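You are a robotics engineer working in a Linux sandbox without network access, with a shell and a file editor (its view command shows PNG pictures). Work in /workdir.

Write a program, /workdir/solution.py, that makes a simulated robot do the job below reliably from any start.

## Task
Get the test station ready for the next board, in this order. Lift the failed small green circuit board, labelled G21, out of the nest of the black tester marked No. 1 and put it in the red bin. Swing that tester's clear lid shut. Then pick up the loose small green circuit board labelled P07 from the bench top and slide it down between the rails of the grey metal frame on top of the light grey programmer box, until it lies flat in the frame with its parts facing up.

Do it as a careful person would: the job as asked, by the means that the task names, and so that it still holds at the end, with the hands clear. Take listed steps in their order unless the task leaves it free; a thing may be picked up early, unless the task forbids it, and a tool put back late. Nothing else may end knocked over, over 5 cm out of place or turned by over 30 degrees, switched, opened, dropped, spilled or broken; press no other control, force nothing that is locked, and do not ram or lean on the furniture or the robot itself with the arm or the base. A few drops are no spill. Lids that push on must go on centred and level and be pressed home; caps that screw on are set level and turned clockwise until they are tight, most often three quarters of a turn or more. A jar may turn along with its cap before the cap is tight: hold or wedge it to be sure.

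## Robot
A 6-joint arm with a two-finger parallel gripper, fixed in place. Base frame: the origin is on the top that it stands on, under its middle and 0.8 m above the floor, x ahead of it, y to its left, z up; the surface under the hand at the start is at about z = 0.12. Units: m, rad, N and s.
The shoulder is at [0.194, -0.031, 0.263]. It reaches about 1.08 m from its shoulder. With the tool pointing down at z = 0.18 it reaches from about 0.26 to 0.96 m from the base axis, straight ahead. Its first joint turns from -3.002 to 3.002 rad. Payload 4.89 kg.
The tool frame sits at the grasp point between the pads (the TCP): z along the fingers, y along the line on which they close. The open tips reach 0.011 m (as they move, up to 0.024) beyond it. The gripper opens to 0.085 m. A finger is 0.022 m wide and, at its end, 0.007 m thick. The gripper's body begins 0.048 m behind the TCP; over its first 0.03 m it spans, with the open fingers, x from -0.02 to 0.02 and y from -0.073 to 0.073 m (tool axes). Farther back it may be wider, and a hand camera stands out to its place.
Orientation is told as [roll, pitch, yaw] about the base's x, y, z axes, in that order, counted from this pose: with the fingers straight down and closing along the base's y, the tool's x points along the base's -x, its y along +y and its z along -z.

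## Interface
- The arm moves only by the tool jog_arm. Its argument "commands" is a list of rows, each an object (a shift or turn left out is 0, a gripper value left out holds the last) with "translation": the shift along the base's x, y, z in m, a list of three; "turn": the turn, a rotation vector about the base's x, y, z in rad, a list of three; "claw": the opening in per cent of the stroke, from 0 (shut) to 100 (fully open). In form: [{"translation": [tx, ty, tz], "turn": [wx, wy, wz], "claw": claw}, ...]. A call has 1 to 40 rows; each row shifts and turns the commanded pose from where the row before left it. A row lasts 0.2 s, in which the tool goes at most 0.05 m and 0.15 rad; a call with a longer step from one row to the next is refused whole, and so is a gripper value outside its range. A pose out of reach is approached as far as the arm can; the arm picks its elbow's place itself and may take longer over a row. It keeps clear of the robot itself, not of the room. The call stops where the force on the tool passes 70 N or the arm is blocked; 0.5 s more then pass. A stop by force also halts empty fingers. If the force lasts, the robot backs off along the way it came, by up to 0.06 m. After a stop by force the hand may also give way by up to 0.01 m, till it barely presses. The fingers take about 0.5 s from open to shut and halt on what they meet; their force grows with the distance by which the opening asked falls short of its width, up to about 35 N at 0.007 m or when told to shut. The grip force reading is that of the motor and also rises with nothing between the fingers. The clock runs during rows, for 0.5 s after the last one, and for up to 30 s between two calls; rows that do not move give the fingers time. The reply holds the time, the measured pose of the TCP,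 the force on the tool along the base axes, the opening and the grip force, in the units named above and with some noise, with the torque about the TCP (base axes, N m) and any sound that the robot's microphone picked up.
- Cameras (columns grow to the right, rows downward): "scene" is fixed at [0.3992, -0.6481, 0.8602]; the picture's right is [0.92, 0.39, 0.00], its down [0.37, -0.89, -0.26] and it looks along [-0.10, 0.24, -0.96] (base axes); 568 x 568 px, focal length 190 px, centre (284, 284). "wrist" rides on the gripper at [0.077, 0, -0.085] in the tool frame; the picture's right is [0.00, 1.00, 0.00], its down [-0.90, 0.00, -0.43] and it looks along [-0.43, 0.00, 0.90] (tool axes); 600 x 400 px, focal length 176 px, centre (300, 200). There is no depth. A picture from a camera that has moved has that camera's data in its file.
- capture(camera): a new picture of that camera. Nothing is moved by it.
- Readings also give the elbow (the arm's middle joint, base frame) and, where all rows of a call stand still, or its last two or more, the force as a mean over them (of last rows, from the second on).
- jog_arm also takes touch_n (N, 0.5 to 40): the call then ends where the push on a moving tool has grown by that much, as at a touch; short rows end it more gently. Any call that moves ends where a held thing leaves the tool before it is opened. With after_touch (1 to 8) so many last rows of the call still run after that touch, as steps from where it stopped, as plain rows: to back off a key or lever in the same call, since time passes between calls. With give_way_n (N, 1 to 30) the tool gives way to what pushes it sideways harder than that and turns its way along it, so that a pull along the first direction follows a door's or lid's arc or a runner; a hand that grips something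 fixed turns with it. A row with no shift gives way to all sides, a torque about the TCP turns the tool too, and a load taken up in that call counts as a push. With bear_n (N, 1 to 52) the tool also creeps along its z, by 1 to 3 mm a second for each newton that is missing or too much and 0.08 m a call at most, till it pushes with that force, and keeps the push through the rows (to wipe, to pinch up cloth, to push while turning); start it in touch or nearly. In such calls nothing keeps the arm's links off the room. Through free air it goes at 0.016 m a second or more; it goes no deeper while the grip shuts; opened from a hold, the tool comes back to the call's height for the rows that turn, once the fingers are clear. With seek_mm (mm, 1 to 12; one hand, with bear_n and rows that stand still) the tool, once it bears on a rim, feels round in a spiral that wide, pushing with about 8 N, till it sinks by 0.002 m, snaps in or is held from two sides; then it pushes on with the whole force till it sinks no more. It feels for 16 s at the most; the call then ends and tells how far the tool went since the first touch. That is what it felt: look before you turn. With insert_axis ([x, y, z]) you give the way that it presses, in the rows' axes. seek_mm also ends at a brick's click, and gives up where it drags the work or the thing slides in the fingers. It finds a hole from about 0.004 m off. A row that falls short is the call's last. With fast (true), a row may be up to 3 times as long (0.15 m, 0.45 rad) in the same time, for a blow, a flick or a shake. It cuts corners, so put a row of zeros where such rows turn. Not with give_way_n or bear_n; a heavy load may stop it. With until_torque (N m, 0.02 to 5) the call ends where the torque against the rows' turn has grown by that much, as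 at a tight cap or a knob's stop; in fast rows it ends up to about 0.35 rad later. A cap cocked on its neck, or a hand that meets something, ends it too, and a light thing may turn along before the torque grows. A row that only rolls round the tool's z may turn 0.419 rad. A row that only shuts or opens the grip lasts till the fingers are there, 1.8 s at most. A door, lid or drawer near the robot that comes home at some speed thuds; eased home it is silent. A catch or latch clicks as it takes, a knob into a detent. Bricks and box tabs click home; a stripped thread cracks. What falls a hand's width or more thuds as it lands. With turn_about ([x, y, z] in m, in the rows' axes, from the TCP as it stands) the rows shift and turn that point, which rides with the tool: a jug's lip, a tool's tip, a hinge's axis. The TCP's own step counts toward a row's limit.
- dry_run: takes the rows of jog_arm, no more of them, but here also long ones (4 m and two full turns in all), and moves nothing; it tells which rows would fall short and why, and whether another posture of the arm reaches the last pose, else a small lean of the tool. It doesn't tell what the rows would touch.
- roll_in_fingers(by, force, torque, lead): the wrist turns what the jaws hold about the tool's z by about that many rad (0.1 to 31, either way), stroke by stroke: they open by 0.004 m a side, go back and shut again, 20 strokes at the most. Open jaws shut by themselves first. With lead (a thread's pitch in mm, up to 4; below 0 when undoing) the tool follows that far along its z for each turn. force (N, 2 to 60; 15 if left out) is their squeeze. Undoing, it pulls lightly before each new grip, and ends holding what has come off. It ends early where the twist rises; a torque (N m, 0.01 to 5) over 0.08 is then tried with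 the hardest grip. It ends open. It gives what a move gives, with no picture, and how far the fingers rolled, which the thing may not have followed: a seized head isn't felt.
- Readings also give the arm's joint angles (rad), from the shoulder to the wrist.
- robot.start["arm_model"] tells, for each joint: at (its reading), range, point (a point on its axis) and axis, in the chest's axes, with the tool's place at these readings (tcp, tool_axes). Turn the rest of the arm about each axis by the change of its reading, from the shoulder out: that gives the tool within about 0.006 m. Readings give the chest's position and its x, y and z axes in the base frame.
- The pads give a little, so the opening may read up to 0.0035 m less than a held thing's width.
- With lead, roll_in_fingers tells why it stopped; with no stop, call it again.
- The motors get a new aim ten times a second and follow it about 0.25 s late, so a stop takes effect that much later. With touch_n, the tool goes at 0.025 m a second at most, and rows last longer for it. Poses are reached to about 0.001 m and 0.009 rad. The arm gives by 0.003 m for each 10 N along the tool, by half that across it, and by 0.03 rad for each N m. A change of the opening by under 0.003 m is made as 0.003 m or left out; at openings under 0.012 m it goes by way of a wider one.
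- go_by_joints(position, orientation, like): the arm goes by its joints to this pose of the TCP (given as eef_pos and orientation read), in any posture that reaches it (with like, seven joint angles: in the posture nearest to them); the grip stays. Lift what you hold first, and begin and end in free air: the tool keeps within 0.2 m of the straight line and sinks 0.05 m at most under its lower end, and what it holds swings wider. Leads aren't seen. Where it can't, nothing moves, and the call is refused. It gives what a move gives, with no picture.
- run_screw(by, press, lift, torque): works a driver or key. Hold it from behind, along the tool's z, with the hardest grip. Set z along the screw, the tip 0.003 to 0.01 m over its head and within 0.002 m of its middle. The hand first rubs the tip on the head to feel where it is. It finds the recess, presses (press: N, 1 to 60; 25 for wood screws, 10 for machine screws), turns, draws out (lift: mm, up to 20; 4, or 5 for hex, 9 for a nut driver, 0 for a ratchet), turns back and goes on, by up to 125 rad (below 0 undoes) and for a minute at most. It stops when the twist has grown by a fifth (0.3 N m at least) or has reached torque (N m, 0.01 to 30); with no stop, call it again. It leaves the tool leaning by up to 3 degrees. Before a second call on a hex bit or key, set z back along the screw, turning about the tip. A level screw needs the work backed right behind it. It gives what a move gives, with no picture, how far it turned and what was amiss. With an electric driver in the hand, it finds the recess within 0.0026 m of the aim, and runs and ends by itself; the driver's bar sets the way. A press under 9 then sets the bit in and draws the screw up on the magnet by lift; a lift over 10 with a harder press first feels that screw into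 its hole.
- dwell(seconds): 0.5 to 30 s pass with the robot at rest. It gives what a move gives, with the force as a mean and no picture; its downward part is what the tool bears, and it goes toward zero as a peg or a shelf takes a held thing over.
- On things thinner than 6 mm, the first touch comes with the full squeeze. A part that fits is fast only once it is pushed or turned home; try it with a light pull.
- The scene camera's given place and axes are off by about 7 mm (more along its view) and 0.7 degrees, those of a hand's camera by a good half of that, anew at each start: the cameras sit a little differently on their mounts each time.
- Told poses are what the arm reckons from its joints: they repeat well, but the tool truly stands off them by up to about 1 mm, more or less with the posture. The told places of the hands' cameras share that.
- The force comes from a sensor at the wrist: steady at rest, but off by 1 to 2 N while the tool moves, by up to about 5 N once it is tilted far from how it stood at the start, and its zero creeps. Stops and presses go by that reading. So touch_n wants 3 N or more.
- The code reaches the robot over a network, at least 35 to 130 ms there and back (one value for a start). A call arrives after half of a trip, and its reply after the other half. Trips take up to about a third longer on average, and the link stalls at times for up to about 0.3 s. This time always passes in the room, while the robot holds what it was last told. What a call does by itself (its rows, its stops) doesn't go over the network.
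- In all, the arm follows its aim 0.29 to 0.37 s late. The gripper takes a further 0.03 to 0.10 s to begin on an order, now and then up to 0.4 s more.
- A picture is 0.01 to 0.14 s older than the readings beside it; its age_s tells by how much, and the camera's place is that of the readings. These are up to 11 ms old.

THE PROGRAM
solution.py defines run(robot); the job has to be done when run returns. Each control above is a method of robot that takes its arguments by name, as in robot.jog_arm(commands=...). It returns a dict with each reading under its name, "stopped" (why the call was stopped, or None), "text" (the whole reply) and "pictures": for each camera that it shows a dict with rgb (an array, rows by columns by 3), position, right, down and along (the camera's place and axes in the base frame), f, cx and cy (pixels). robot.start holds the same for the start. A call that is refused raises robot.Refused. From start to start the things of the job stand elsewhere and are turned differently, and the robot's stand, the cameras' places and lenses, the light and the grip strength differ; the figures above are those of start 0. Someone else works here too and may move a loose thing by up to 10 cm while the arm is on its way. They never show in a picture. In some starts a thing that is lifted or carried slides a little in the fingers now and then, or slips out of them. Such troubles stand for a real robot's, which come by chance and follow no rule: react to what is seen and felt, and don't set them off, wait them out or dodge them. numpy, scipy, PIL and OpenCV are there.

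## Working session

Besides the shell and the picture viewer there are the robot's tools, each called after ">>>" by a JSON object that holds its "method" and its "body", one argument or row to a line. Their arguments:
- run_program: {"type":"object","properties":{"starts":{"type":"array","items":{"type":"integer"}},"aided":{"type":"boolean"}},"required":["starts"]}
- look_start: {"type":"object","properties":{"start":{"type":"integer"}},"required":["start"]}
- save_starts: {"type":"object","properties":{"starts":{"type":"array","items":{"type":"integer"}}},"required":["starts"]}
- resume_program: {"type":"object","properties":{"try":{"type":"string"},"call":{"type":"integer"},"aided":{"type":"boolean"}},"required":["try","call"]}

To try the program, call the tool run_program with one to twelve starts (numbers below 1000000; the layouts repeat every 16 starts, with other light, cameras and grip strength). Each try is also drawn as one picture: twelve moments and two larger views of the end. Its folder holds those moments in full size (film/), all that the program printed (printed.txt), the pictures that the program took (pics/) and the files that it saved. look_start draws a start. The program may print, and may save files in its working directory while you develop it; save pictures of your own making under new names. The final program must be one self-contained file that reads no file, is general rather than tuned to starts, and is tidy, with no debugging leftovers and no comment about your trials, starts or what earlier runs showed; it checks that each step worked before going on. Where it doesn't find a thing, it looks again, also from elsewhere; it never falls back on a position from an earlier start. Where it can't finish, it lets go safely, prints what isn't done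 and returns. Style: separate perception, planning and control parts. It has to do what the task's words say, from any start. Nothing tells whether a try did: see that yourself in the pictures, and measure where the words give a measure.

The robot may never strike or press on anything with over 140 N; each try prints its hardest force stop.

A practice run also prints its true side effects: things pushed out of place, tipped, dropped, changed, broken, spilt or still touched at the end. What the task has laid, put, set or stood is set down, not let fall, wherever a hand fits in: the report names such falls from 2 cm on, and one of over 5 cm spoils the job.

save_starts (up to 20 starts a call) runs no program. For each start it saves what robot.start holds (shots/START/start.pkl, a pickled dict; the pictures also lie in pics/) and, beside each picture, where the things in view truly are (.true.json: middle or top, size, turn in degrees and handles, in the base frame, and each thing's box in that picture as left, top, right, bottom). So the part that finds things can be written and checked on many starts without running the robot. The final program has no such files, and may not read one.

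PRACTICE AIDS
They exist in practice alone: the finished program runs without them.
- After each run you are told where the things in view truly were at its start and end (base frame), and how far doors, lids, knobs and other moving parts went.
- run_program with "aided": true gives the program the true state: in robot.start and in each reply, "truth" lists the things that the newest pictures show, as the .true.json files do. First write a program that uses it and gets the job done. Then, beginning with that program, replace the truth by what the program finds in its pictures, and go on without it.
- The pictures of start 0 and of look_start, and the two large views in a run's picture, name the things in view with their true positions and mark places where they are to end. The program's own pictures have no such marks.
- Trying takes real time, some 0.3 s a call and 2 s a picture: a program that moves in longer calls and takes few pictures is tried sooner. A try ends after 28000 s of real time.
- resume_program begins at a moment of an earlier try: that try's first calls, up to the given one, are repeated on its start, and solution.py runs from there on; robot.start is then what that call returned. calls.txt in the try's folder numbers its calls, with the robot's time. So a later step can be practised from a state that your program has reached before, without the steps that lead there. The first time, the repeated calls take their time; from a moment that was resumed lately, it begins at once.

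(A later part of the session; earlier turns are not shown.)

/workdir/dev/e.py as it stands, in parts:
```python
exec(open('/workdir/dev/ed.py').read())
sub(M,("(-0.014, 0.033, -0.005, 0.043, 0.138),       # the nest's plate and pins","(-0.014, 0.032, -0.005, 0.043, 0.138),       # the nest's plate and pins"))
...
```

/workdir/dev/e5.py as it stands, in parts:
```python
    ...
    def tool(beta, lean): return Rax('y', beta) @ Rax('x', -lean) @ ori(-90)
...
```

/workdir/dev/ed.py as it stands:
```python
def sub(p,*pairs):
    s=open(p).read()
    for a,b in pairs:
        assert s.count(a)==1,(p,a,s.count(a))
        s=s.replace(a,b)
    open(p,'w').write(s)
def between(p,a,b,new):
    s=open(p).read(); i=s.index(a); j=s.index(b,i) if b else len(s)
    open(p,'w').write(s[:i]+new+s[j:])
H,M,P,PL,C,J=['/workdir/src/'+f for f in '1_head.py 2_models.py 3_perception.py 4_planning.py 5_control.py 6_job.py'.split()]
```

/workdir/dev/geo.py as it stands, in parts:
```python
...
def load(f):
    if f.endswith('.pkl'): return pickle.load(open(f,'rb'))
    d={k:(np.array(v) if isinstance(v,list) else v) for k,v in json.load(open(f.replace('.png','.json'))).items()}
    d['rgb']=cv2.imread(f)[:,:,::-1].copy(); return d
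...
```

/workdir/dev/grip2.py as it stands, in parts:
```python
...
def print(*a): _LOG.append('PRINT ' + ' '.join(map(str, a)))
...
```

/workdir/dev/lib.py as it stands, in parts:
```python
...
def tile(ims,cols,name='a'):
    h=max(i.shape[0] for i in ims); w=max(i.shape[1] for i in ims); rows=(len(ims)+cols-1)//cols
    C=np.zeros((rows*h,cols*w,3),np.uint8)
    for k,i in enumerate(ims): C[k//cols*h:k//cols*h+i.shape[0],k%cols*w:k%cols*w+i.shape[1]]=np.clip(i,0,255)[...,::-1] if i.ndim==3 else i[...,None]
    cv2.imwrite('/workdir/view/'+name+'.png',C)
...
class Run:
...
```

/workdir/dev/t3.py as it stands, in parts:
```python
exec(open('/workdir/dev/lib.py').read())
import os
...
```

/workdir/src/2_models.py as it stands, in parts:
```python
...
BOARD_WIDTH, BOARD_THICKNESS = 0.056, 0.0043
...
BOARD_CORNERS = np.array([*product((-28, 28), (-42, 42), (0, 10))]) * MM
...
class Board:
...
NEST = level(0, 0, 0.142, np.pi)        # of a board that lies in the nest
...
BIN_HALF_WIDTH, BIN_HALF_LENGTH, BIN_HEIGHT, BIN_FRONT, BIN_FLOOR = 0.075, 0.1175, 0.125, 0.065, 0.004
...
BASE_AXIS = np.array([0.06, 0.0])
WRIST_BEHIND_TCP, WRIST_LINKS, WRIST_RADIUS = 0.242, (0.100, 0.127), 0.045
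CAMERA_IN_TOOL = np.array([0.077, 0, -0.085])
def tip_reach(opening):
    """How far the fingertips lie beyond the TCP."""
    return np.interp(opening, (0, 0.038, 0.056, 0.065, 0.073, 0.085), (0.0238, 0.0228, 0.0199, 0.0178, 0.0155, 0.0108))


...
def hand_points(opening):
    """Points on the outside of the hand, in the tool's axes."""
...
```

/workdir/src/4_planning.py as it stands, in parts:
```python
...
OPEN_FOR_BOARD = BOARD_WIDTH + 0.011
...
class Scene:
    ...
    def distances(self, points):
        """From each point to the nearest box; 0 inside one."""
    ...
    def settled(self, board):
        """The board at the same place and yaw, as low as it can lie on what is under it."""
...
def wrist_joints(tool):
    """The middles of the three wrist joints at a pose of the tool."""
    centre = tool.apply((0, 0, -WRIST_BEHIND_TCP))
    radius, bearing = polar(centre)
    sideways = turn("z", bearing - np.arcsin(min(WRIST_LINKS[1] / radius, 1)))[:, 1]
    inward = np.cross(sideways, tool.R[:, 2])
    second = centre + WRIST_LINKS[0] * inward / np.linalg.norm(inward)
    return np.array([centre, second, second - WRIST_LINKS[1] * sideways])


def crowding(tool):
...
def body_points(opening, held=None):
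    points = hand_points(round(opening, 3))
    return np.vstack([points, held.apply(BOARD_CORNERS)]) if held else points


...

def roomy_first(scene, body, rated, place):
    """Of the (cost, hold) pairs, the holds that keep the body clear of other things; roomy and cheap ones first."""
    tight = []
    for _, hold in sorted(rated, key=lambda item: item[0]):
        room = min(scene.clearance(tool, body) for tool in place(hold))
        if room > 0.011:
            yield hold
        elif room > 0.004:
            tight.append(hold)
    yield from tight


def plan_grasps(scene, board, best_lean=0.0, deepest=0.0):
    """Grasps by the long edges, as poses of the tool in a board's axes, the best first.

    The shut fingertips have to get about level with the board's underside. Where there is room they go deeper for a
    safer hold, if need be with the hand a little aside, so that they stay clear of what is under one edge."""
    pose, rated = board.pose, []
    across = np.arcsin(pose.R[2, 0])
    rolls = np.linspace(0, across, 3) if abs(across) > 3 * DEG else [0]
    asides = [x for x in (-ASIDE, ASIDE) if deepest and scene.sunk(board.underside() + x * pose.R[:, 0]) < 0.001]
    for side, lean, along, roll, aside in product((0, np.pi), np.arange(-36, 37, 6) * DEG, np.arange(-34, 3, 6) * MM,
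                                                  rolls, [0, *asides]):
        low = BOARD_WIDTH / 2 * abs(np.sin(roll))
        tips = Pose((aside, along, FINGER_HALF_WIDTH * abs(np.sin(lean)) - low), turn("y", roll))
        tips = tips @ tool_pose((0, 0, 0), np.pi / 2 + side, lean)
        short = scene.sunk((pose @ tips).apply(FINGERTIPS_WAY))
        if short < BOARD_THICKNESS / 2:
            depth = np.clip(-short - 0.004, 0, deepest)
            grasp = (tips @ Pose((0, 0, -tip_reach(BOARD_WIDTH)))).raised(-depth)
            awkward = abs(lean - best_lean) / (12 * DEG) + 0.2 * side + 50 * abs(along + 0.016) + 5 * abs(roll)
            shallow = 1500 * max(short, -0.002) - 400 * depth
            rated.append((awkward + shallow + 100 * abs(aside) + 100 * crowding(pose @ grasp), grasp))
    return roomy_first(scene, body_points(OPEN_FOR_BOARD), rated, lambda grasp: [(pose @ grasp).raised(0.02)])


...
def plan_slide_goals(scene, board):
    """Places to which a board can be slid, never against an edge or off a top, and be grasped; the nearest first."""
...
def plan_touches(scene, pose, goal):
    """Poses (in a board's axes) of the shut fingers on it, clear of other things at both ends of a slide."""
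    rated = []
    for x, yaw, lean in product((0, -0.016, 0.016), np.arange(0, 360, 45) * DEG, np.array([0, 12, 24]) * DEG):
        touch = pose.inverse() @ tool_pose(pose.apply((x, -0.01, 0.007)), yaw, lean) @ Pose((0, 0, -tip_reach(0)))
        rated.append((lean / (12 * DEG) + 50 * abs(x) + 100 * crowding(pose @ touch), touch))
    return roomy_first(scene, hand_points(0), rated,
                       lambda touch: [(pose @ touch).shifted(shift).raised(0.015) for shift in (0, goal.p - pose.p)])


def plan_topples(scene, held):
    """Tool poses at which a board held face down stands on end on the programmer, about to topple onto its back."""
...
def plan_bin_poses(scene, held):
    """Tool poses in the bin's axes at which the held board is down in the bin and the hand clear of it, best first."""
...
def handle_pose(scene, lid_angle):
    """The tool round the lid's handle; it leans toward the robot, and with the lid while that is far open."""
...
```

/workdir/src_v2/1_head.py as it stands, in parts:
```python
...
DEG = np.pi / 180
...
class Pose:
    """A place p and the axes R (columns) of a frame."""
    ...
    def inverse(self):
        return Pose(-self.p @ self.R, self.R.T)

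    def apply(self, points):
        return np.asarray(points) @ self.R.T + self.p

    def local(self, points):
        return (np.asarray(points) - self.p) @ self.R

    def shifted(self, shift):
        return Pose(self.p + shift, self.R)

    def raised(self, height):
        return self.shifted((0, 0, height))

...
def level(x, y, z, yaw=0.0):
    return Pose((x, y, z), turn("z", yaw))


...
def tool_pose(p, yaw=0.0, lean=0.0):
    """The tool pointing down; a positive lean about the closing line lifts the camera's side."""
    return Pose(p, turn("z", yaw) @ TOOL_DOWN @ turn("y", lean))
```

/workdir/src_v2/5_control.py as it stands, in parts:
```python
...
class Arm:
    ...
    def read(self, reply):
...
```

```bash
cd /workdir && sed -n '/^PRINT G21: the board slipped/,/^pick(G21) -> True/p' runs/045_start78/log.txt | grep -v " pic\|read_label\|None$" | cut -c1-150 | head -90; echo ======; sed -n '/^PRINT P07: board/,/^pick(P07) -> True/p' runs/045_start79/log.txt | grep -v " pic\|read_label\|None$\| dry" | cut -c1-150 | head -50
```

```text
PRINT G21: the board slipped out of the fingers
  #44 t=59.7 n=1 [0.1718, -0.4976, 0.2594] [0, 0, -90] F[-1.0, 0.0, -0.4] op 0.0492 
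  #45 t=60.9 n=1 [0.1718, -0.4976, 0.2594] [0, 0, -90] F[-1.3, -0.8, -0.2] op 0.0611 
  #46 t=62.3 n=3 [0.1717, -0.4968, 0.3091] [0, 0, -90] F[0.2, -0.2, 0.9] op 0.0611 
  #49 t=66.4 n=5 [0.1708, -0.5818, 0.3005] [0, 0, -90] F[-0.7, 0.1, 0.2] op 0.0611 
  #52 t=72.2 n=14 [0.1037, -0.5137, 0.2997] [0, 0, 180] F[-0.4, 0.2, 0.2] op 0.0611 
  #54 dry n=25 would fall short: row 13, 14, 15, 16, 17, 18, 19, 20, 21, 22, 23, 24 (row 13: joint 6 at its end (1 is at the 
  #55 dry n=25 would fall short: row 13, 14, 15, 16, 17, 18, 19, 20, 21, 22, 23, 24, 25 (row 13: joint 6 at its end (1 is at 
  #57 t=80.9 n=25 [0.2381, -0.5143, 0.3004] [0, 0, 0] F[-0.5, -0.1, -0.7] op 0.0611 
sight_board(F<0.1472 -0.5955 0.1210 yaw -171.0 tilt 0.0>) -> F<0.1472 -0.5930 0.1282 yaw -176.9 tilt 11.5>
find_board(G21) -> F<0.1472 -0.5930 0.1282 yaw -176.9 tilt 11.5>
  #60 t=83.4 n=1 [0.238, -0.5143, 0.3005] [0, 0, 0] F[-0.4, -0.2, -0.4] op 0.0673 
  #61 t=87.0 n=14 [0.147, -0.5953, 0.2046] [0, 0, -87] F[-0.2, 0.2, 0.3] op 0.0673 
  #62 t=88.0 n=1 [0.1479, -0.5963, 0.2054] [0, 0, -87] F[0.6, 0.7, 0.4] op 0.0673 
sight_board(F<0.1472 -0.5930 0.1282 yaw -176.9 tilt 11.5>) -> F<0.1472 -0.5929 0.1280 yaw -176.9 tilt 10.4>
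  #64 t=89.7 n=3 [0.1473, -0.596, 0.164] [0, 2, -87] F[-0.2, -0.8, 0.3] op 0.0673 
sight_board(F<0.1472 -0.5929 0.1280 yaw -176.9 tilt 10.4>) -> F<0.1473 -0.5926 0.1279 yaw -176.9 tilt 10.4>
  #66 t=91.1 n=1 [0.1471, -0.5962, 0.1653] [0, 2, -87] F[0.0, -0.2, 0.5] op 0.0673 
  #67 t=93.4 n=9 [0.147, -0.5963, 0.1473] [0, 2, -87] F[-1.0, 0.1, 2.4] op 0.0677 stopped in row 9: the force on the tool changed by as much as was as
feel(<0.1475 -0.5958 0.1391 yaw -86.9 tilt 178.4>) -> 0.0082
  #68 t=94.3 n=1 [0.1469, -0.5961, 0.1504] [0, 2, -87] F[-0.3, 0.3, 0.3] op 0.0673 
pick RAISED the fingers did not get hold of board G21
PRINT G21: the fingers did not get hold of board G21
  #69 t=95.7 n=3 [0.1475, -0.5961, 0.2006] [0, 2, -87] F[0.8, -0.2, -0.1] op 0.0673 
sight_board(F<0.1473 -0.5926 0.1279 yaw -176.9 tilt 10.4>) -> F<0.1474 -0.5929 0.1280 yaw -176.8 tilt 10.4>
find_board(G21) -> F<0.1474 -0.5929 0.1280 yaw -176.8 tilt 10.4>
  #72 t=97.2 n=1 [0.1475, -0.5962, 0.2004] [0, 2, -87] F[1.0, -0.3, 0.0] op 0.0673 
  #73 t=98.6 n=3 [0.1474, -0.5962, 0.2056] [0, 2, -87] F[-0.2, 0.4, 1.1] op 0.0673 
  #74 t=99.6 n=1 [0.1474, -0.5961, 0.2056] [0, 2, -87] F[0.2, 0.8, 0.9] op 0.0673 
sight_board(F<0.1474 -0.5929 0.1280 yaw -176.8 tilt 10.4>) -> F<0.1473 -0.5929 0.1279 yaw -176.8 tilt 10.4>
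  #76 t=101.3 n=3 [0.1472, -0.5953, 0.1649] [0, 2, -87] F[0.9, 0.3, 0.5] op 0.0673 
sight_board(F<0.1473 -0.5929 0.1279 yaw -176.8 tilt 10.4>) -> F<0.1474 -0.5928 0.1280 yaw -176.8 tilt 10.4>
  #78 t=102.8 n=1 [0.1477, -0.596, 0.165] [0, 2, -87] F[0.6, 0.0, 0.6] op 0.0673 
  #79 t=105.1 n=9 [0.1476, -0.5961, 0.1474] [0, 2, -87] F[-0.7, 0.5, 1.0] op 0.0677 stopped in row 9: the force on the tool changed by as much as was 
feel(<0.1475 -0.5959 0.1396 yaw -86.8 tilt 178.4>) -> 0.0078
  #80 t=106.1 n=1 [0.1475, -0.5961, 0.1505] [0, 2, -87] F[0.2, 0.2, 0.4] op 0.0673 
pick RAISED the fingers did not get hold of board G21
PRINT G21: the fingers did not get hold of board G21
  #81 t=107.4 n=3 [0.1476, -0.5963, 0.2006] [0, 2, -87] F[-0.2, 0.6, 0.2] op 0.0673 
sight_board(F<0.1474 -0.5928 0.1280 yaw -176.8 tilt 10.4>) -> F<0.1472 -0.5927 0.1279 yaw -176.8 tilt 10.4>
find_board(G21) -> F<0.1472 -0.5927 0.1279 yaw -176.8 tilt 10.4>
  #83 dry n=27 would fall short: row 24, 25, 26, 27 (row 24: joint 6 at its end (1 is at the shoulder); short by 0.002 m and 
  #84 dry n=27 would fall short: row 24, 25, 26, 27 (row 24: joint 6 at its end (1 is at the shoulder); short by 0.002 m and 
  #85 dry n=28 would fall short: row 27 (row 27: joint 6 at its end (1 is at the shoulder); short by 0.05 m and 0.087 rad; an
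  #86 dry n=28 would fall short: row 27 (row 27: joint 6 at its end (1 is at the shoulder); short by 0.05 m and 0.087 rad; an
  #88 t=109.8 n=1 [0.1476, -0.5964, 0.2004] [0, 2, -87] F[-0.9, 0.6, 0.2] op 0.0 
  #89 t=111.2 n=3 [0.1467, -0.5813, 0.2168] [0, 0, -90] F[-0.6, 0.4, 0.7] op 0.0 
  #90 t=112.3 n=2 [0.1468, -0.5816, 0.1772] [0, 0, -90] F[0.9, -0.2, 0.2] op 0.0 
  #91 t=114.8 n=11 [0.1468, -0.5817, 0.1575] [0, 0, -90] F[0.4, 1.1, 1.4] op 0.0 stopped in row 9: the force on the tool changed by as much as was ask
feel(<0.1466 -0.5816 0.1468 yaw -90.0 tilt 180.0>) -> 0.0107
  #92 t=117.9 n=11 [0.1327, -0.605, 0.1579] [1, 1, -90] F[0.9, 0.7, 4.3] op 0.0 stopped in row 11: the force on the tool changed by as much as was ask
  #93 t=119.2 n=3 [0.1324, -0.6047, 0.2162] [0, 1, -90] F[0.0, 0.1, 0.2] op 0.0 
sight_board(F<0.1322 -0.6187 0.1320 yaw -176.8 tilt 0.0>) -> F<0.1391 -0.6033 0.1300 yaw -178.1 tilt 12.9>
find_board(G21) -> F<0.1391 -0.6033 0.1300 yaw -178.1 tilt 12.9>
  #96 t=121.3 n=1 [0.1326, -0.6046, 0.2168] [0, 1, -90] F[-0.2, 0.2, 0.3] op 0.0673 
  #97 t=122.7 n=3 [0.1391, -0.5942, 0.2059] [0, -1, -88] F[0.3, 0.4, 0.8] op 0.0673 
  #98 t=123.7 n=1 [0.1386, -0.5942, 0.2047] [1, -1, -88] F[0.0, 0.2, 0.9] op 0.0673 
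sight_board(F<0.1391 -0.6033 0.1300 yaw -178.1 tilt 12.9>) -> F<0.1391 -0.6033 0.1297 yaw -178.6 tilt 12.9>
  #100 t=125.2 n=2 [0.1382, -0.5934, 0.1653] [0, -1, -89] F[0.7, -0.1, 1.1] op 0.0673 
sight_board(F<0.1391 -0.6033 0.1297 yaw -178.6 tilt 12.9>) -> F<0.1389 -0.6032 0.1297 yaw -178.5 tilt 12.9>
  #102 t=126.6 n=1 [0.1392, -0.594, 0.1653] [0, -1, -89] F[0.3, -0.7, 0.7] op 0.0673 
  #103 t=129.1 n=9 [0.1376, -0.5934, 0.1442] [0, -1, -89] F[-1.3, 0.4, -1.3] op 0.067 stopped in row 9: the force on the tool changed by as much as wa
feel(<0.1386 -0.5937 0.1394 yaw -88.5 tilt 179.1>) -> 0.0049
  #104 t=130.1 n=1 [0.1384, -0.5941, 0.148] [0, -1, -89] F[0.1, 0.5, -0.5] op 0.0673 
  #105 t=132.0 n=1 [0.1383, -0.594, 0.1484] [0, -1, -88] F[-0.2, 0.6, -0.1] op 0.0559 
  #106 t=133.7 n=5 [0.1382, -0.5941, 0.1733] [0, -1, -88] F[0.6, 0.5, -0.4] op 0.0559 
sight_held_board(<0.1388 -0.6033 0.1546 yaw -178.5 tilt 12.9>) -> <0.1383 -0.6025 0.1558 yaw -178.3 tilt 13.6>
pick(G21) -> True
PRINT G21: the board slipped out of the fingers
  #116 t=145.2 n=1 [0.4987, -0.0841, 0.2694] [0, 12, 69] F[0.9, -0.5, -0.6] op 0.0492 
  #117 t=146.4 n=1 [0.4987, -0.0841, 0.2694] [0, 12, 69] F[0.7, -0.4, -0.1] op 0.0611 
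  #118 t=147.7 n=3 [0.4987, -0.084, 0.3194] [0, 12, 69] F[-0.2, 0.3, 0.2] op 0.0611 
sight_board(F<0.5004 -0.0805 0.0000 yaw -20.6 tilt 0.0>) -> F<0.4931 -0.1176 -0.0026 yaw -33.7 tilt 5.7>
find_board(G21) -> F<0.4931 -0.1176 -0.0026 yaw -33.7 tilt 5.7>
pick(G21) -> False
  #121 t=149.6 n=1 [0.4987, -0.084, 0.3191] [0, 12, 69] F[-0.3, -0.1, 0.2] op 0.0 
  #122 t=152.8 n=12 [0.4874, -0.1253, 0.3195] [0, 0, 0] F[0.7, 0.5, -0.3] op 0.0 
find_bin(218, <0.4792 0.0680 0.0000 yaw 118.2 tilt 0.0>) -> <0.4792 0.0680 0.0000 yaw 118.2 tilt 0.0>
  #124 t=156.5 n=14 [0.4874, -0.1258, 0.048] [0, 0, 0] F[0.2, -0.2, 1.2] op 0.0 
  #125 t=158.9 n=10 [0.4875, -0.1256, 0.0289] [0, 0, 0] F[0.1, -0.2, 0.9] op 0.0 stopped in row 9: the force on the tool changed by as much as was ask
feel(<0.4871 -0.1254 0.0184 yaw -0.0 tilt 180.0>) -> 0.0105
  #126 t=161.8 n=11 [0.5159, -0.1257, 0.0287] [0, 0, 0] F[-1.9, 0.1, 6.4] op 0.0 
  #127 t=163.2 n=3 [0.5166, -0.125, 0.0873] [0, 0, 0] F[0.4, -0.2, -0.4] op 0.0 
sight_board(F<0.5231 -0.1176 0.0000 yaw -33.7 tilt 0.0>) -> F<0.5211 -0.1181 0.0000 yaw -33.6 tilt 0.0>
find_board(G21) -> F<0.5211 -0.1181 0.0000 yaw -33.6 tilt 0.0>
  #130 t=165.3 n=1 [0.5168, -0.125, 0.0874] [0, 0, 0] F[0.2, 0.4, -0.3] op 0.0673 
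  #131 t=168.1 n=10 [0.5124, -0.1326, 0.0799] [0, 0, 57] F[0.8, 0.0, 1.0] op 0.0673 
find_bin(218, <0.4792 0.0680 0.0000 yaw 118.2 tilt 0.0>) -> <0.4792 0.0680 0.0000 yaw 118.2 tilt 0.0>
  #133 t=169.2 n=1 [0.5123, -0.1309, 0.0799] [0, 0, 56] F[0.2, -0.2, 0.6] op 0.0673 
sight_board(F<0.5211 -0.1181 0.0000 yaw -33.6 tilt 0.0>) -> F<0.5212 -0.1183 0.0000 yaw -33.6 tilt 0.0>
======
PRINT P07: board P07 is not where it was seen
  #78 t=112.9 n=3 [0.4194, -0.2143, 0.0899] [0, 0, -90] F[-0.2, 0.8, -0.9] op 0.0672 
sight_board(F<0.5166 -0.2454 0.0000 yaw 180.0 tilt 0.0>) -> F<0.5144 -0.2458 -0.0000 yaw 177.5 tilt 0.0>
find_board(P07) -> F<0.5144 -0.2458 -0.0000 yaw 177.5 tilt 0.0>
seated(F<0.5144 -0.2458 -0.0000 yaw 177.5 tilt 0.0>) -> False
  #81 t=115.0 n=1 [0.4196, -0.2143, 0.0901] [0, 0, -90] F[-0.2, 0.8, -0.7] op 0.0672 
  #82 t=116.6 n=5 [0.5157, -0.2296, 0.08] [0, 0, -92] F[0.5, 0.7, 0.1] op 0.0672 
find_bin(218, <0.5709 0.0917 0.0000 yaw 23.6 tilt 0.0>) -> <0.5709 0.0917 0.0000 yaw 23.6 tilt 0.0>
  #84 t=117.5 n=1 [0.5145, -0.2298, 0.0801] [1, 0, -92] F[0.5, 0.7, -0.1] op 0.0672 
sight_board(F<0.5144 -0.2458 -0.0000 yaw 177.5 tilt 0.0>) -> F<0.5147 -0.2453 0.0000 yaw 177.2 tilt 0.0>
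  #86 t=119.0 n=3 [0.5152, -0.2284, 0.0393] [0, 0, -93] F[0.3, 0.2, 0.3] op 0.0672 
sight_board(F<0.5147 -0.2453 0.0000 yaw 177.2 tilt 0.0>) -> F<0.5144 -0.2447 0.0000 yaw 177.3 tilt 0.0>
  #88 t=120.2 n=1 [0.5156, -0.2299, 0.0408] [0, 0, -93] F[0.2, 1.2, 0.3] op 0.0672 
  #89 t=123.4 n=9 [0.5184, -0.2268, 0.0337] [1, 0, -92] F[0.6, 0.2, -0.3] op 0.0672 stopped in row 9: the arm was blocked (forearm on something outsid
feel(<0.5151 -0.2287 0.0142 yaw -92.7 tilt 180.0>) -> 0.0198
  #90 t=124.2 n=1 [0.5186, -0.227, 0.0365] [1, 0, -92] F[0.3, 0.0, -0.1] op 0.0672 
pick RAISED the fingers did not get hold of board P07
PRINT P07: the fingers did not get hold of board P07
  #91 t=125.5 n=3 [0.5182, -0.2268, 0.0866] [1, 0, -92] F[-0.1, 0.4, -0.4] op 0.0672 
sight_board(F<0.5144 -0.2447 0.0000 yaw 177.3 tilt 0.0>) -> F<0.5144 -0.2452 0.0000 yaw 177.3 tilt 0.0>
find_board(P07) -> F<0.5144 -0.2452 0.0000 yaw 177.3 tilt 0.0>
seated(F<0.5144 -0.2452 0.0000 yaw 177.3 tilt 0.0>) -> False
  #94 t=127.2 n=1 [0.5183, -0.2269, 0.0864] [1, 0, -92] F[0.0, 0.4, -0.5] op 0.0 
  #95 t=131.9 n=20 [0.5153, -0.2357, 0.0909] [0, 0, 45] F[0.6, 0.4, 0.1] op 0.0 
find_bin(218, <0.5709 0.0917 0.0000 yaw 23.6 tilt 0.0>) -> <0.5709 0.0917 0.0000 yaw 23.6 tilt 0.0>
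  #97 t=133.2 n=3 [0.5142, -0.2352, 0.0511] [0, 0, 45] F[0.0, -0.5, -0.5] op 0.0 
  #98 t=135.7 n=11 [0.5157, -0.2349, 0.0288] [0, 0, 45] F[0.0, 0.7, 0.4] op 0.0 stopped in row 10: the force on the tool changed by as much as was ask
feel(<0.5149 -0.2352 0.0208 yaw 45.0 tilt 180.0>) -> 0.0080
  #99 t=138.6 n=11 [0.5448, -0.2348, 0.0289] [0, 0, 45] F[-1.3, 0.5, 6.0] op 0.0 
  #100 t=139.8 n=3 [0.5451, -0.2348, 0.0872] [0, 0, 45] F[0.9, 0.7, -0.1] op 0.0 
sight_board(F<0.5444 -0.2452 0.0000 yaw 177.3 tilt 0.0>) -> F<0.5438 -0.2453 0.0000 yaw 177.3 tilt 0.0>
find_board(P07) -> F<0.5438 -0.2453 0.0000 yaw 177.3 tilt 0.0>
seated(F<0.5438 -0.2453 0.0000 yaw 177.3 tilt 0.0>) -> False
  #103 t=141.6 n=1 [0.545, -0.2349, 0.0868] [0, 0, 45] F[1.0, 0.8, -0.2] op 0.0672 
  #104 t=146.3 n=20 [0.545, -0.2295, 0.0797] [0, 0, -93] F[-0.1, 0.6, 0.3] op 0.0672 
find_bin(218, <0.5709 0.0917 0.0000 yaw 23.6 tilt 0.0>) -> <0.5709 0.0917 0.0000 yaw 23.6 tilt 0.0>
  #106 t=147.2 n=1 [0.545, -0.2296, 0.0799] [0, 0, -93] F[-0.5, 0.8, 0.2] op 0.0672 
sight_board(F<0.5438 -0.2453 0.0000 yaw 177.3 tilt 0.0>) -> F<0.5436 -0.2452 0.0000 yaw 177.3 tilt 0.0>
  #108 t=148.7 n=3 [0.5441, -0.2293, 0.0407] [0, 0, -93] F[0.1, 0.4, 0.1] op 0.0672 
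sight_board(F<0.5436 -0.2452 0.0000 yaw 177.3 tilt 0.0>) -> F<0.5436 -0.2449 0.0000 yaw 177.4 tilt 0.0>
  #110 t=149.9 n=1 [0.5441, -0.2293, 0.0393] [0, 0, -92] F[-0.1, 0.0, 0.5] op 0.0672 
  #111 t=152.5 n=9 [0.5443, -0.2285, 0.0171] [0, 0, -93] F[0.4, 0.7, 1.5] op 0.0672 stopped in row 9: the force on the tool changed by as much as was 
feel(<0.5444 -0.2289 0.0142 yaw -92.6 tilt 180.0>) -> 0.0029
  #112 t=153.4 n=1 [0.5445, -0.2283, 0.0199] [0, 0, -93] F[0.1, 0.5, -0.1] op 0.0672 
  #113 t=154.6 n=1 [0.5445, -0.2284, 0.0201] [0, 0, -93] F[0.1, 0.8, 0.2] op 0.056 
  #114 t=156.3 n=5 [0.5442, -0.2283, 0.0454] [0, 0, -93] F[-0.1, 0.5, -0.8] op 0.056 
sight_held_board(<0.5433 -0.2447 0.0253 yaw 177.4 tilt 0.1>) -> <0.5433 -0.2443 0.0253 yaw 177.3 tilt 0.2>
pick(P07) -> True
```

```bash
cd /workdir && grep -h "blocked" runs/*/log.txt | cut -c1-260 | head -20; grep -l "blocked" runs/*/log.txt; ls runs/045_start79/film; python - <<'E'
import pickle,glob
s=pickle.load(open(sorted(glob.glob('/workdir/shots/*/start.pkl'))[0],'rb'))
import pprint; pprint.pprint(s['arm_model'],width=200)
E
```

```text
  #89 t=123.4 n=9 [0.5184, -0.2268, 0.0337] [1, 0, -92] F[0.6, 0.2, -0.3] op 0.0672 stopped in row 9: the arm was blocked (forearm on something outside); the commanded pose is now the measured one
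runs/045_start79/log.txt
00_0s.png
01_16s.png
02_37s.png
03_49s.png
04_62s.png
05_89s.png
06_101s.png
07_119s.png
08_133s.png
09_149s.png
10_174s.png
11_192s.png
{'at': [-1.80135, -0.07278, 0.0, 1.37497, 1.30271, 1.57045, -1.80031],
 'axis': [[0.0, 0.0, 1.0], [0.9735, -0.2285, 0.0], [0.0, 0.0, 0.0], [0.9735, -0.2285, 0.0], [-0.9735, 0.2285, 0.0], [0.2285, 0.9735, -0.0005], [0.0002, -0.0006, -1.0]],
 'point': [[0.06, 0.0, 0.0], [0.1943, -0.0315, 0.0], [0.1943, -0.0315, 0.0], [0.0739, 0.0285, 0.4239], [-0.0125, -0.3395, 0.5279], [0.1111, -0.3685, 0.5279], [0.0883, -0.4659, 0.428]],
 'range': [[-2.96706, 2.96706], [-1.65806, 1.95477], [0.0, 0.0], [0.03491, 2.86234], [-1.15192, 4.76475], [-2.96706, 2.96706], [-3.05433, 3.05433]],
 'slides': [False, False, False, False, False, False, False],
 'tcp': [0.0883, -0.466, 0.2859],
 'tool_axes': [[-1.0, 0.0011, -0.0002], [0.0011, 1.0, -0.0006], [0.0002, -0.0006, -1.0]]}
```

View /workdir/runs/045_start79/film.png

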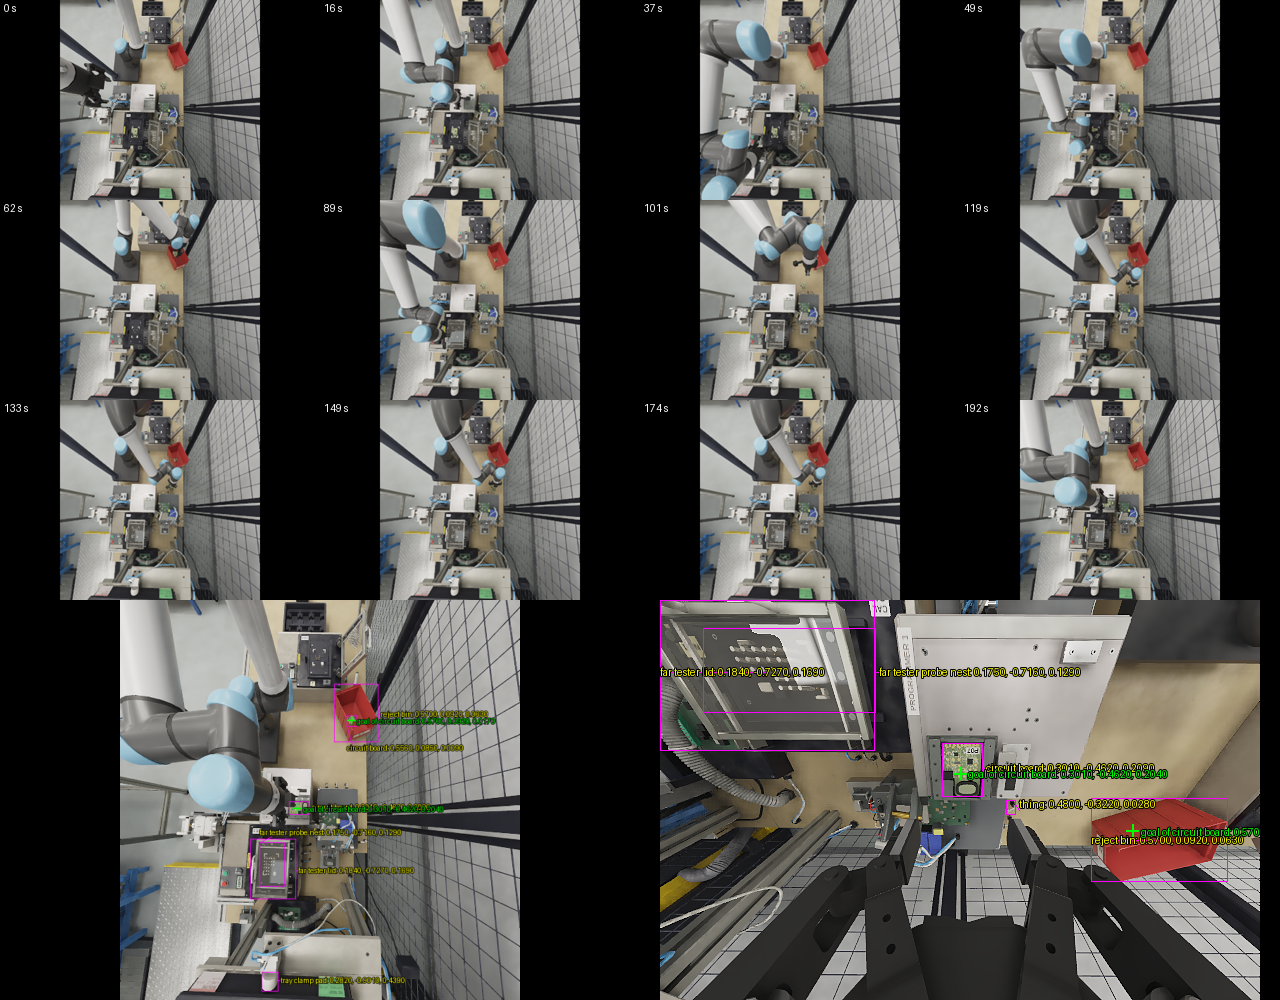

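```bash
cd /workdir && python - <<'E'
exec(open('dev/lib.py').read())
ims=[]
for f in ('07_119s','08_133s','09_149s','04_62s','01_16s','03_49s'):
    i=cv2.imread(f'runs/045_start79/film/{f}.png')[:,:,::-1]; print(i.shape)
    h,w=i.shape[:2]; c=i[int(.05*h):int(.62*h), int(.18*w):int(.75*w)] if h==w else i
    ims.append(cv2.resize(c,(640,640),interpolation=cv2.INTER_CUBIC))
tile(ims,3)
r=Run('045_start79')
for p in ((0.5184,-0.2268,0.0337),(0.5443,-0.2285,0.0171),(0.5157, -0.2349, 0.0288)):
    t=tool_pose(p,-92*DEG); print(r.scene.programmer.local(wrist_joints(t)), r.scene.distances(wrist_joints(t)))
E
```

```text
(400, 640, 3)
(400, 640, 3)
(400, 640, 3)
(400, 640, 3)
(400, 640, 3)
(400, 640, 3)
[[0.2166 0.236  0.2757]
 [0.1406 0.301  0.2757]
 [0.0581 0.2044 0.2757]] [0.1937 0.1716 0.0808]
[[0.2425 0.2344 0.2591]
 [0.1646 0.297  0.2591]
 [0.085  0.1981 0.2591]] [0.2036 0.1768 0.0726]
[[0.214  0.2279 0.2708]
 [0.139  0.2941 0.2708]
 [0.055  0.1989 0.2708]] [0.1872 0.1636 0.0741]
```

View /workdir/view/a.png

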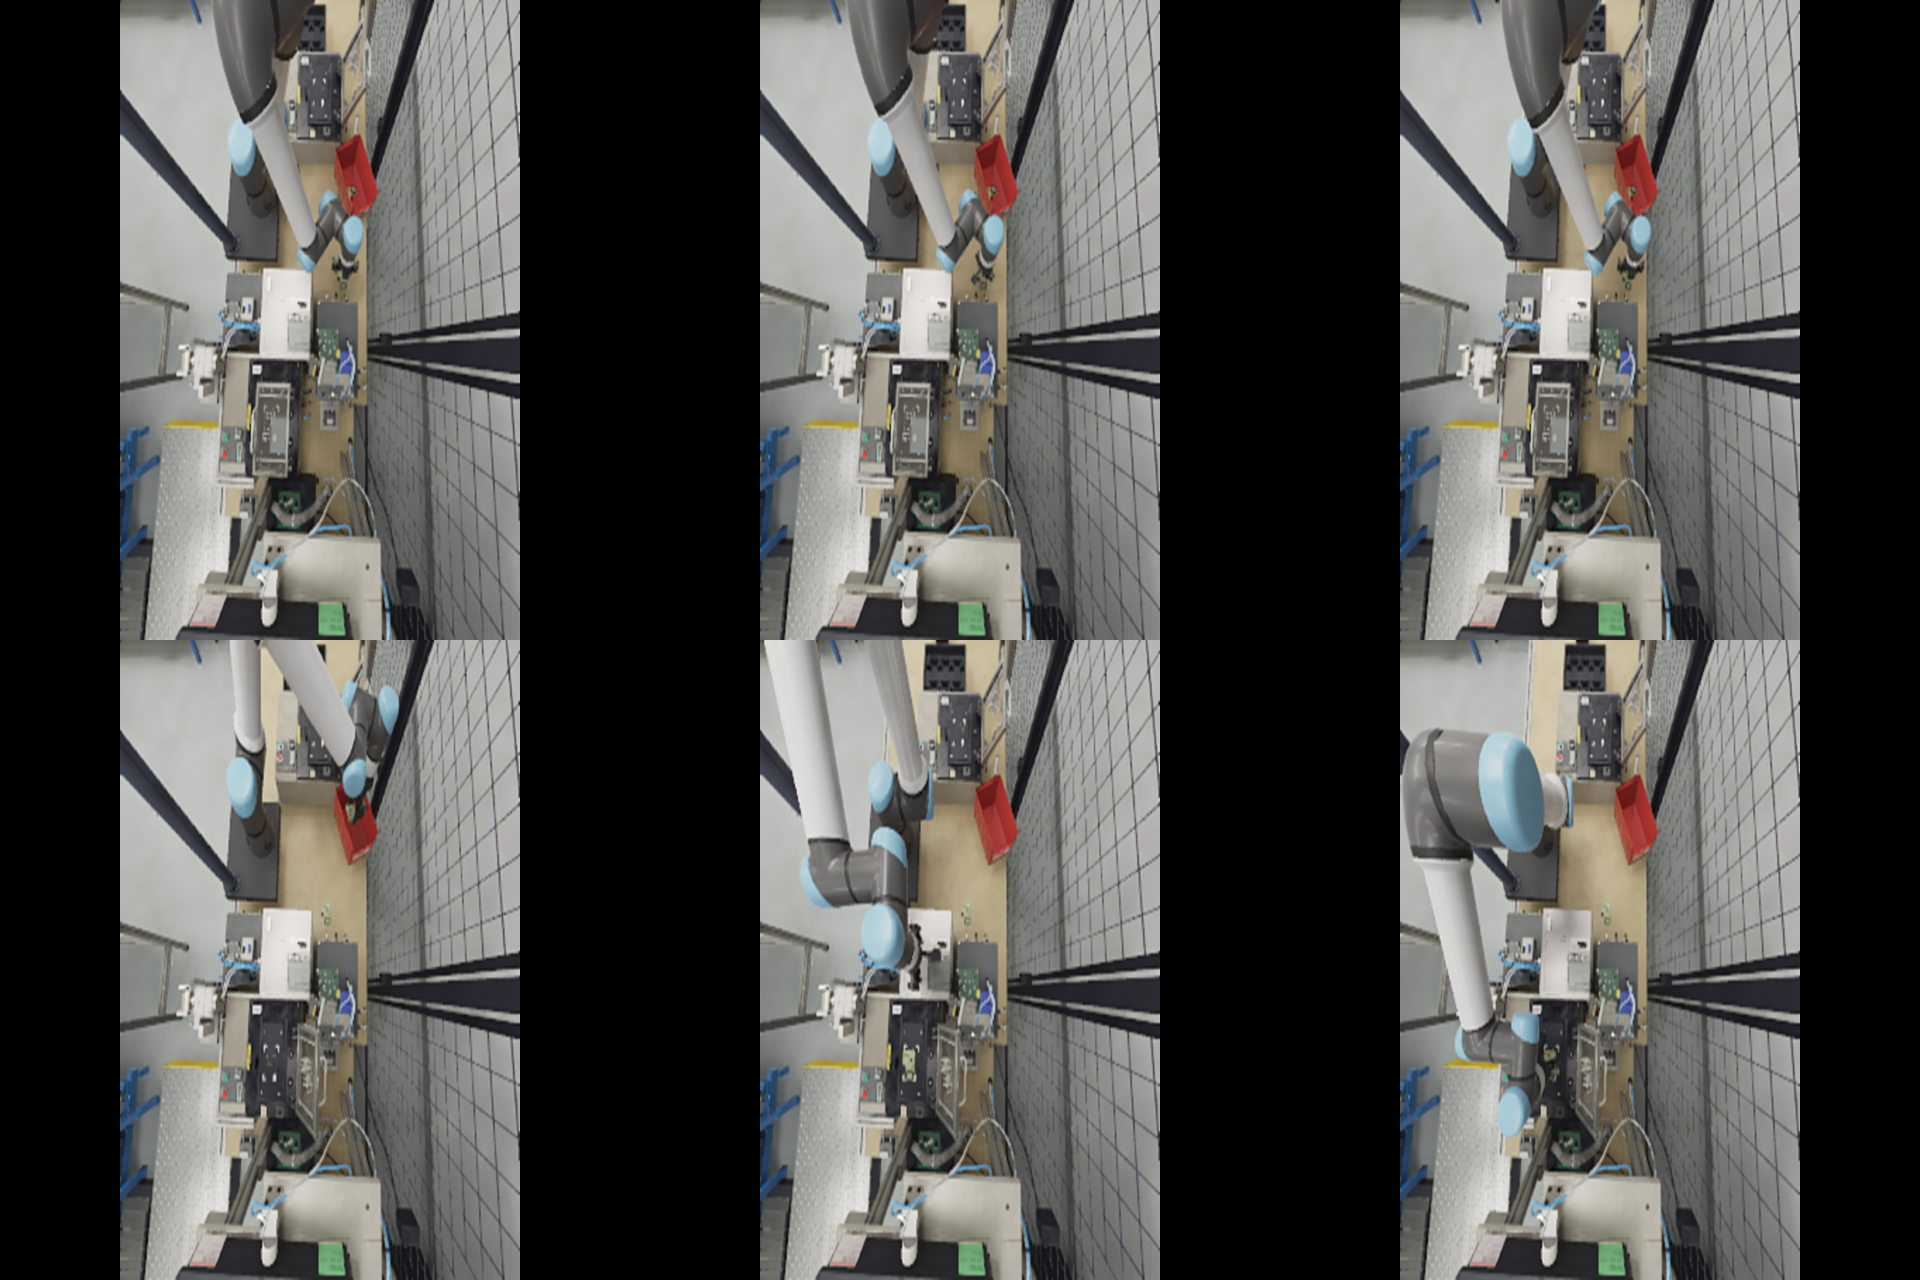

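```bash
cd /workdir && rm -rf src_v3 && cp -r src src_v3 && python - <<'E'
exec(open('dev/ed.py').read())
sub(M,("WRIST_BEHIND_TCP, WRIST_LINKS, WRIST_RADIUS = 0.242, (0.100, 0.127), 0.045",
       "WRIST_BEHIND_TCP, WRIST_LINKS, WRIST_RADIUS, WRIST_CAPS = 0.242, (0.100, 0.127), 0.06, 0.03"))
sub(PL,('''    """The middles of the three wrist joints at a pose of the tool."""''',
'''    """The middles of the three wrist joints, and of the caps on two of them, at a pose of the tool."""'''),
('''    second = centre + WRIST_LINKS[0] * inward / np.linalg.norm(inward)
    return np.array([centre, second, second - WRIST_LINKS[1] * sideways])
''','''    second = centre + WRIST_LINKS[0] * inward / np.linalg.norm(inward)
    third = second - WRIST_LINKS[1] * sideways
    return np.array([centre, second, third, second + WRIST_CAPS * sideways, third - WRIST_CAPS * sideways])
'''),
('''def roomy_first(scene, body, rated, place):
    """Of the (cost, hold) pairs, the holds that keep the body clear of other things; roomy and cheap ones first."""
    tight = []
''','''def roomy_first(scene, opening, rated, place):
    """Of the (cost, hold) pairs, the holds at which all but the fingertips stays clear; roomy and cheap ones first."""
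    hand, tight = hand_points(opening), []
    body = hand[hand[:, 2] < tip_reach(opening) - 0.018]
'''),
("roomy_first(scene, body_points(OPEN_FOR_BOARD), rated, lambda grasp: [(pose @ grasp).raised(0.02)])",
 "roomy_first(scene, OPEN_FOR_BOARD, rated, lambda grasp: [(pose @ grasp).raised(-0.002)])"),
('''    return roomy_first(scene, hand_points(0), rated,
                       lambda touch: [(pose @ touch).shifted(shift).raised(0.015) for shift in (0, goal.p - pose.p)])
''','''    return roomy_first(scene, 0, rated, lambda touch: [(pose @ touch).shifted(way) for way in (0, goal.p - pose.p)])
'''))
E
cat > dev/t5.py <<'E'
import sys
src=sys.argv[1]
code=open('/workdir/dev/lib.py').read().replace("/workdir/src/","/workdir/"+src+"/"); exec(code)
from multiprocessing import Pool
def one(a):
    d,x,y,yaw=a; sc=SC[d]; sc.lid_shut=True
    b=Board(sc.programmer@level(x,y,0,yaw*DEG))
    if sc.distances(b.pose.apply(BOARD_CORNERS)+(0,0,0.001)).min()<0.003: return '#'
    g=next(plan_grasps(sc,b),None)
    if not g: return 's' if next(iter(plan_slide_goals(sc,b)),None) else 'X'
    return str(int(round((180-g.tilt/DEG)/6)))
SC={d:Run(d).scene for d in ('045_start79','045_start76','045_start86')}
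with Pool(8) as p:
  for d in SC:
    print(d, SC[d].programmer.p)
    xs=np.arange(0.02,0.32,0.03)
    for y in np.arange(0.40,0.19,-0.03):
        r=p.map(one,[(d,x,y,yaw) for x in xs for yaw in (0,45,90,135)])
        print(f'{y:.2f}',' '.join(''.join(r[i:i+4]) for i in range(0,len(r),4)))
E
nproc; (python dev/t5.py src_v3 > /tmp/old.txt; python dev/t5.py src > /tmp/new.txt; paste /tmp/old.txt /tmp/new.txt)
```

```text
2
045_start79 [ 0.301  -0.4621 -0.    ]	045_start79 [ 0.301  -0.4621 -0.    ]
0.40 3111 0000 0000 0000 0000 0412 04#2 #4## ##s# ####	0.40 3111 0000 0000 0000 0000 0411 05#3 #4## ##s# ####
0.37 1101 0000 0000 0000 0000 0000 0001 0161 0#s3 0056	0.37 1101 0000 0000 0000 0000 0000 0001 0163 0#s3 006s
0.34 0000 0000 0000 0000 0000 0000 0000 0030 0000 0000	0.34 0000 0000 0000 0000 0000 0000 0000 0030 0000 0000
0.31 0000 0000 0000 0000 0000 0000 0000 0000 0000 0000	0.31 0000 0000 0000 0000 0000 0000 0000 0000 0000 0000
0.28 0000 0000 0000 0000 0000 0000 0000 0000 0000 0000	0.28 1000 0000 0000 0000 0000 0000 1110 2100 0000 0000
0.25 366# 1600 0000 0000 0000 0000 0000 0000 0000 0000	0.25 264# 1600 0000 1100 2110 3221 2211 3111 0000 0000
0.22 #### #s## 3s20 00s0 02s0 04s0 04s0 0450 0400 0400	0.22 #### #s## 3ss0 31s2 43s3 55s3 55s2 5541 1s00 1200
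0.19 #### #### #s## ###6 #### #### #### #### #s## 1s#0	0.19 #### #### #s## ###5 #### #### #### #### #s## 1s#0
045_start76 [ 0.2011 -0.4616  0.    ]	045_start76 [ 0.2011 -0.4616  0.    ]
0.40 6556 6435 5224 3111 s616 #### #### #### #### ####	0.40 5556 5435 5223 3100 s616 #### #### #### #### ####
0.37 5446 5335 4224 2110 s616 #### #### #### #### ####	0.37 4446 4335 4223 2100 s616 #### #### #### #### ####
0.34 4346 4235 3123 1000 6622 #### #### #### #### ####	0.34 3346 3235 3123 1000 6612 #### #### #### #### ####
0.31 3236 3225 1113 0000 0623 #s## #X## #### #### ####	0.31 2236 2225 1113 0000 0611 #s## #X## #### #### ####
0.28 1026 2014 0001 0000 0602 #433 #4s# ##s# ##s# ##s#	0.28 0026 1014 0000 0000 0602 #434 #4s# ##s# ##s# ##s#
0.25 266# 1600 0000 0002 0000 0212 0062 00s2 00s4 00s4	0.25 264# 1600 0000 0001 0000 0010 0062 40s1 10ss 00s1
0.22 #### #s## 3s20 00s2 02s0 04s0 02s0 0250 0200 0200	0.22 #### #s## 3ss0 10s2 13s0 15s0 2ss0 1342 1300 1200
0.19 #### #### #s## ###2 #### #### #### #### #s## 1s#0	0.19 #### #### #s## ###s #### #### #### #### #s## 1s#0
045_start86 [ 0.2508 -0.5121  0.    ]	045_start86 [ 0.2508 -0.5121  0.    ]
0.40 3222 2111 0021 0s61 #### #### #### #### #### ####	0.40 3222 2110 0020 0s63 #### #### #### #### #### ####
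0.37 2124 1002 0000 0612 0s51 #s## #### #### #### ####	0.37 2123 1002 0000 0611 0s52 #s## #### #### #### ####
0.34 1113 0000 0000 0000 0010 0s62 #s## #### #### ####	0.34 1113 0000 0000 0000 0000 0s61 #s## #### #### ####
0.31 0000 0000 0000 0001 0000 0010 0s42 #3#2 ##s# ##4#	0.31 0000 0000 0000 0000 0000 0000 0s42 #4#3 ##s# ##5#
0.28 0000 0000 0000 0000 0001 0000 0000 0031 0051 0#23	0.28 1000 0000 0000 0000 0001 0000 0000 0031 0060 0#20
0.25 266# 1600 0000 0000 0000 0000 0000 0000 0000 0000	0.25 264# 1600 0000 0000 0000 0000 0000 1100 1000 0000
0.22 #### #s## 3s20 00s0 02s0 04s0 04s1 0450 0400 0400	0.22 #### #s## 3ss0 10s0 13s0 25s0 35s1 3541 1300 1200
0.19 #### #### #s## ###6 #### #### #### #### #s## 1s#0	0.19 #### #### #s## ###5 #### #### #### #### #s## 1s#0
```

```bash
cd /workdir && python - <<'E'
exec(open('dev/ed.py').read())
sub(PL,('''    second = centre + WRIST_LINKS[0] * inward / np.linalg.norm(inward)
    third = second - WRIST_LINKS[1] * sideways
    return np.array([centre, second, third, second + WRIST_CAPS * sideways, third - WRIST_CAPS * sideways])
''','''    inward /= np.linalg.norm(inward)
    second = centre + WRIST_LINKS[0] * inward
    third = second - WRIST_LINKS[1] * sideways
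    return np.array([centre, second, third, second + WRIST_CAPS * inward, third - WRIST_CAPS * sideways])
'''))
E
cat > dev/t6.py <<'E'
import sys,os
src=sys.argv[1]
code=open('/workdir/dev/lib.py').read().replace("/workdir/src/","/workdir/"+src+"/"); exec(code)
runs=[os.path.basename(d) for d in sorted(glob.glob('/workdir/runs/045_*')+glob.glob('/workdir/runs/040_*7[234]'))]+['029_start71']
for d in runs:
    sc=Run(d).scene; b=Board(sc.tester@NEST)
    g=next(plan_grasps(sc,b,0,0.006)); tips=g.apply((0,0,tip_reach(BOARD_WIDTH)))
    held=(g.raised(-0.0026)).inverse()@Pose((tips[0],0,0))
    ps=list(islice(plan_bin_poses(sc,held),25)); c=ps[0]@held
    hc=[sc.distances(wrist_joints(handle_pose(sc,a*DEG))).min()-WRIST_RADIUS for a in (128,90,45,0)]
    sc.lid_shut=True
    bb=Board(sc.programmer@level(0.15,0.3,0,0.5),False); bb=sc.settled(bb)
    gg=next(plan_grasps(sc,bb,-36*DEG,0),None)
    tp=plan_topples(sc,gg.inverse()) if gg else None
    print(d[4:],tips*1000,round(180-g.tilt/DEG),f'bin {len(ps)}:{(c.p[2]-BIN_FLOOR)*1000:.0f}mm/{c.tilt/DEG:.0f}','handle',np.round(min(hc),3),'topples',gg and round(180-gg.tilt/DEG),tp and len(tp))
E
python dev/t6.py src_v3 > /tmp/old.txt & python dev/t6.py src > /tmp/new.txt; wait; paste /tmp/old.txt /tmp/new.txt
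```

```text
start72 [ -4.5 -16.   -6. ] 0 bin 25:15mm/20 handle 0.1 topples 24 15	start72 [ -4.5 -16.   -6. ] 0 bin 25:15mm/20 handle 0.085 topples 12 []
start73 [ -4.5 -16.   -6. ] 0 bin 25:13mm/16 handle 0.104 topples 24 14	start73 [ -4.5 -16.   -6. ] 0 bin 25:13mm/16 handle 0.089 topples 12 []
start74 [ -4.5 -16.   -6. ] 0 bin 25:13mm/16 handle 0.104 topples 24 14	start74 [ -4.5 -16.   -6. ] 0 bin 25:13mm/16 handle 0.089 topples 24 []
start75 [ -4.5 -16.   -6. ] 0 bin 25:13mm/16 handle 0.098 topples 24 15	start75 [ -4.5 -16.   -6. ] 0 bin 25:13mm/16 handle 0.083 topples 12 []
start76 [ -4.5 -16.   -6. ] 0 bin 25:13mm/16 handle 0.095 topples 30 3	start76 [ -4.5 -16.   -6. ] 0 bin 25:13mm/16 handle 0.08 topples 30 3
start77 [ -4.5 -16.   -6. ] 0 bin 25:13mm/16 handle 0.104 topples 24 14	start77 [ -4.5 -16.   -6. ] 0 bin 25:13mm/16 handle 0.089 topples 12 []
start78 [ -4.5 -16.   -6. ] 0 bin 25:13mm/16 handle 0.1 topples 24 15	start78 [ -4.5 -16.   -6. ] 0 bin 25:13mm/16 handle 0.085 topples 24 []
start79 [ -4.5 -16.   -6. ] 0 bin 25:13mm/16 handle 0.104 topples 36 24	start79 [ -4.5 -16.   -6. ] 0 bin 25:13mm/16 handle 0.089 topples 36 24
start80 [ -4.5 -16.   -6. ] 0 bin 25:13mm/16 handle 0.104 topples 24 14	start80 [ -4.5 -16.   -6. ] 0 bin 25:13mm/16 handle 0.089 topples 12 []
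start81 [ -4.5 -16.   -6. ] 0 bin 25:13mm/16 handle 0.094 topples 24 15	start81 [ -4.5 -16.   -6. ] 0 bin 25:13mm/16 handle 0.079 topples 12 []
start82 [ -4.5 -16.   -6. ] 0 bin 25:13mm/16 handle 0.104 topples 24 14	start82 [ -4.5 -16.   -6. ] 0 bin 25:13mm/16 handle 0.089 topples 24 []
start83 [ -4.5 -16.   -6. ] 0 bin 25:13mm/16 handle 0.102 topples 24 14	start83 [ -4.5 -16.   -6. ] 0 bin 25:13mm/16 handle 0.087 topples 12 []
start84 [ -4.5 -16.   -6. ] 0 bin 25:13mm/16 handle 0.1 topples 24 15	start84 [ -4.5 -16.   -6. ] 0 bin 25:13mm/16 handle 0.085 topples 24 []
start85 [ -4.5 -16.   -6. ] 0 bin 25:13mm/16 handle 0.099 topples 24 15	start85 [ -4.5 -16.   -6. ] 0 bin 25:13mm/16 handle 0.084 topples 24 []
start86 [ -4.5 -16.   -6. ] 0 bin 25:13mm/16 handle 0.098 topples 24 15	start86 [ -4.5 -16.   -6. ] 0 bin 25:13mm/16 handle 0.083 topples 30 17
start71 [ -4.5 -16.   -6. ] 0 bin 25:13mm/16 handle 0.1 topples 24 15	start71 [ -4.5 -16.   -6. ] 0 bin 25:13mm/16 handle 0.085 topples 24 []
```

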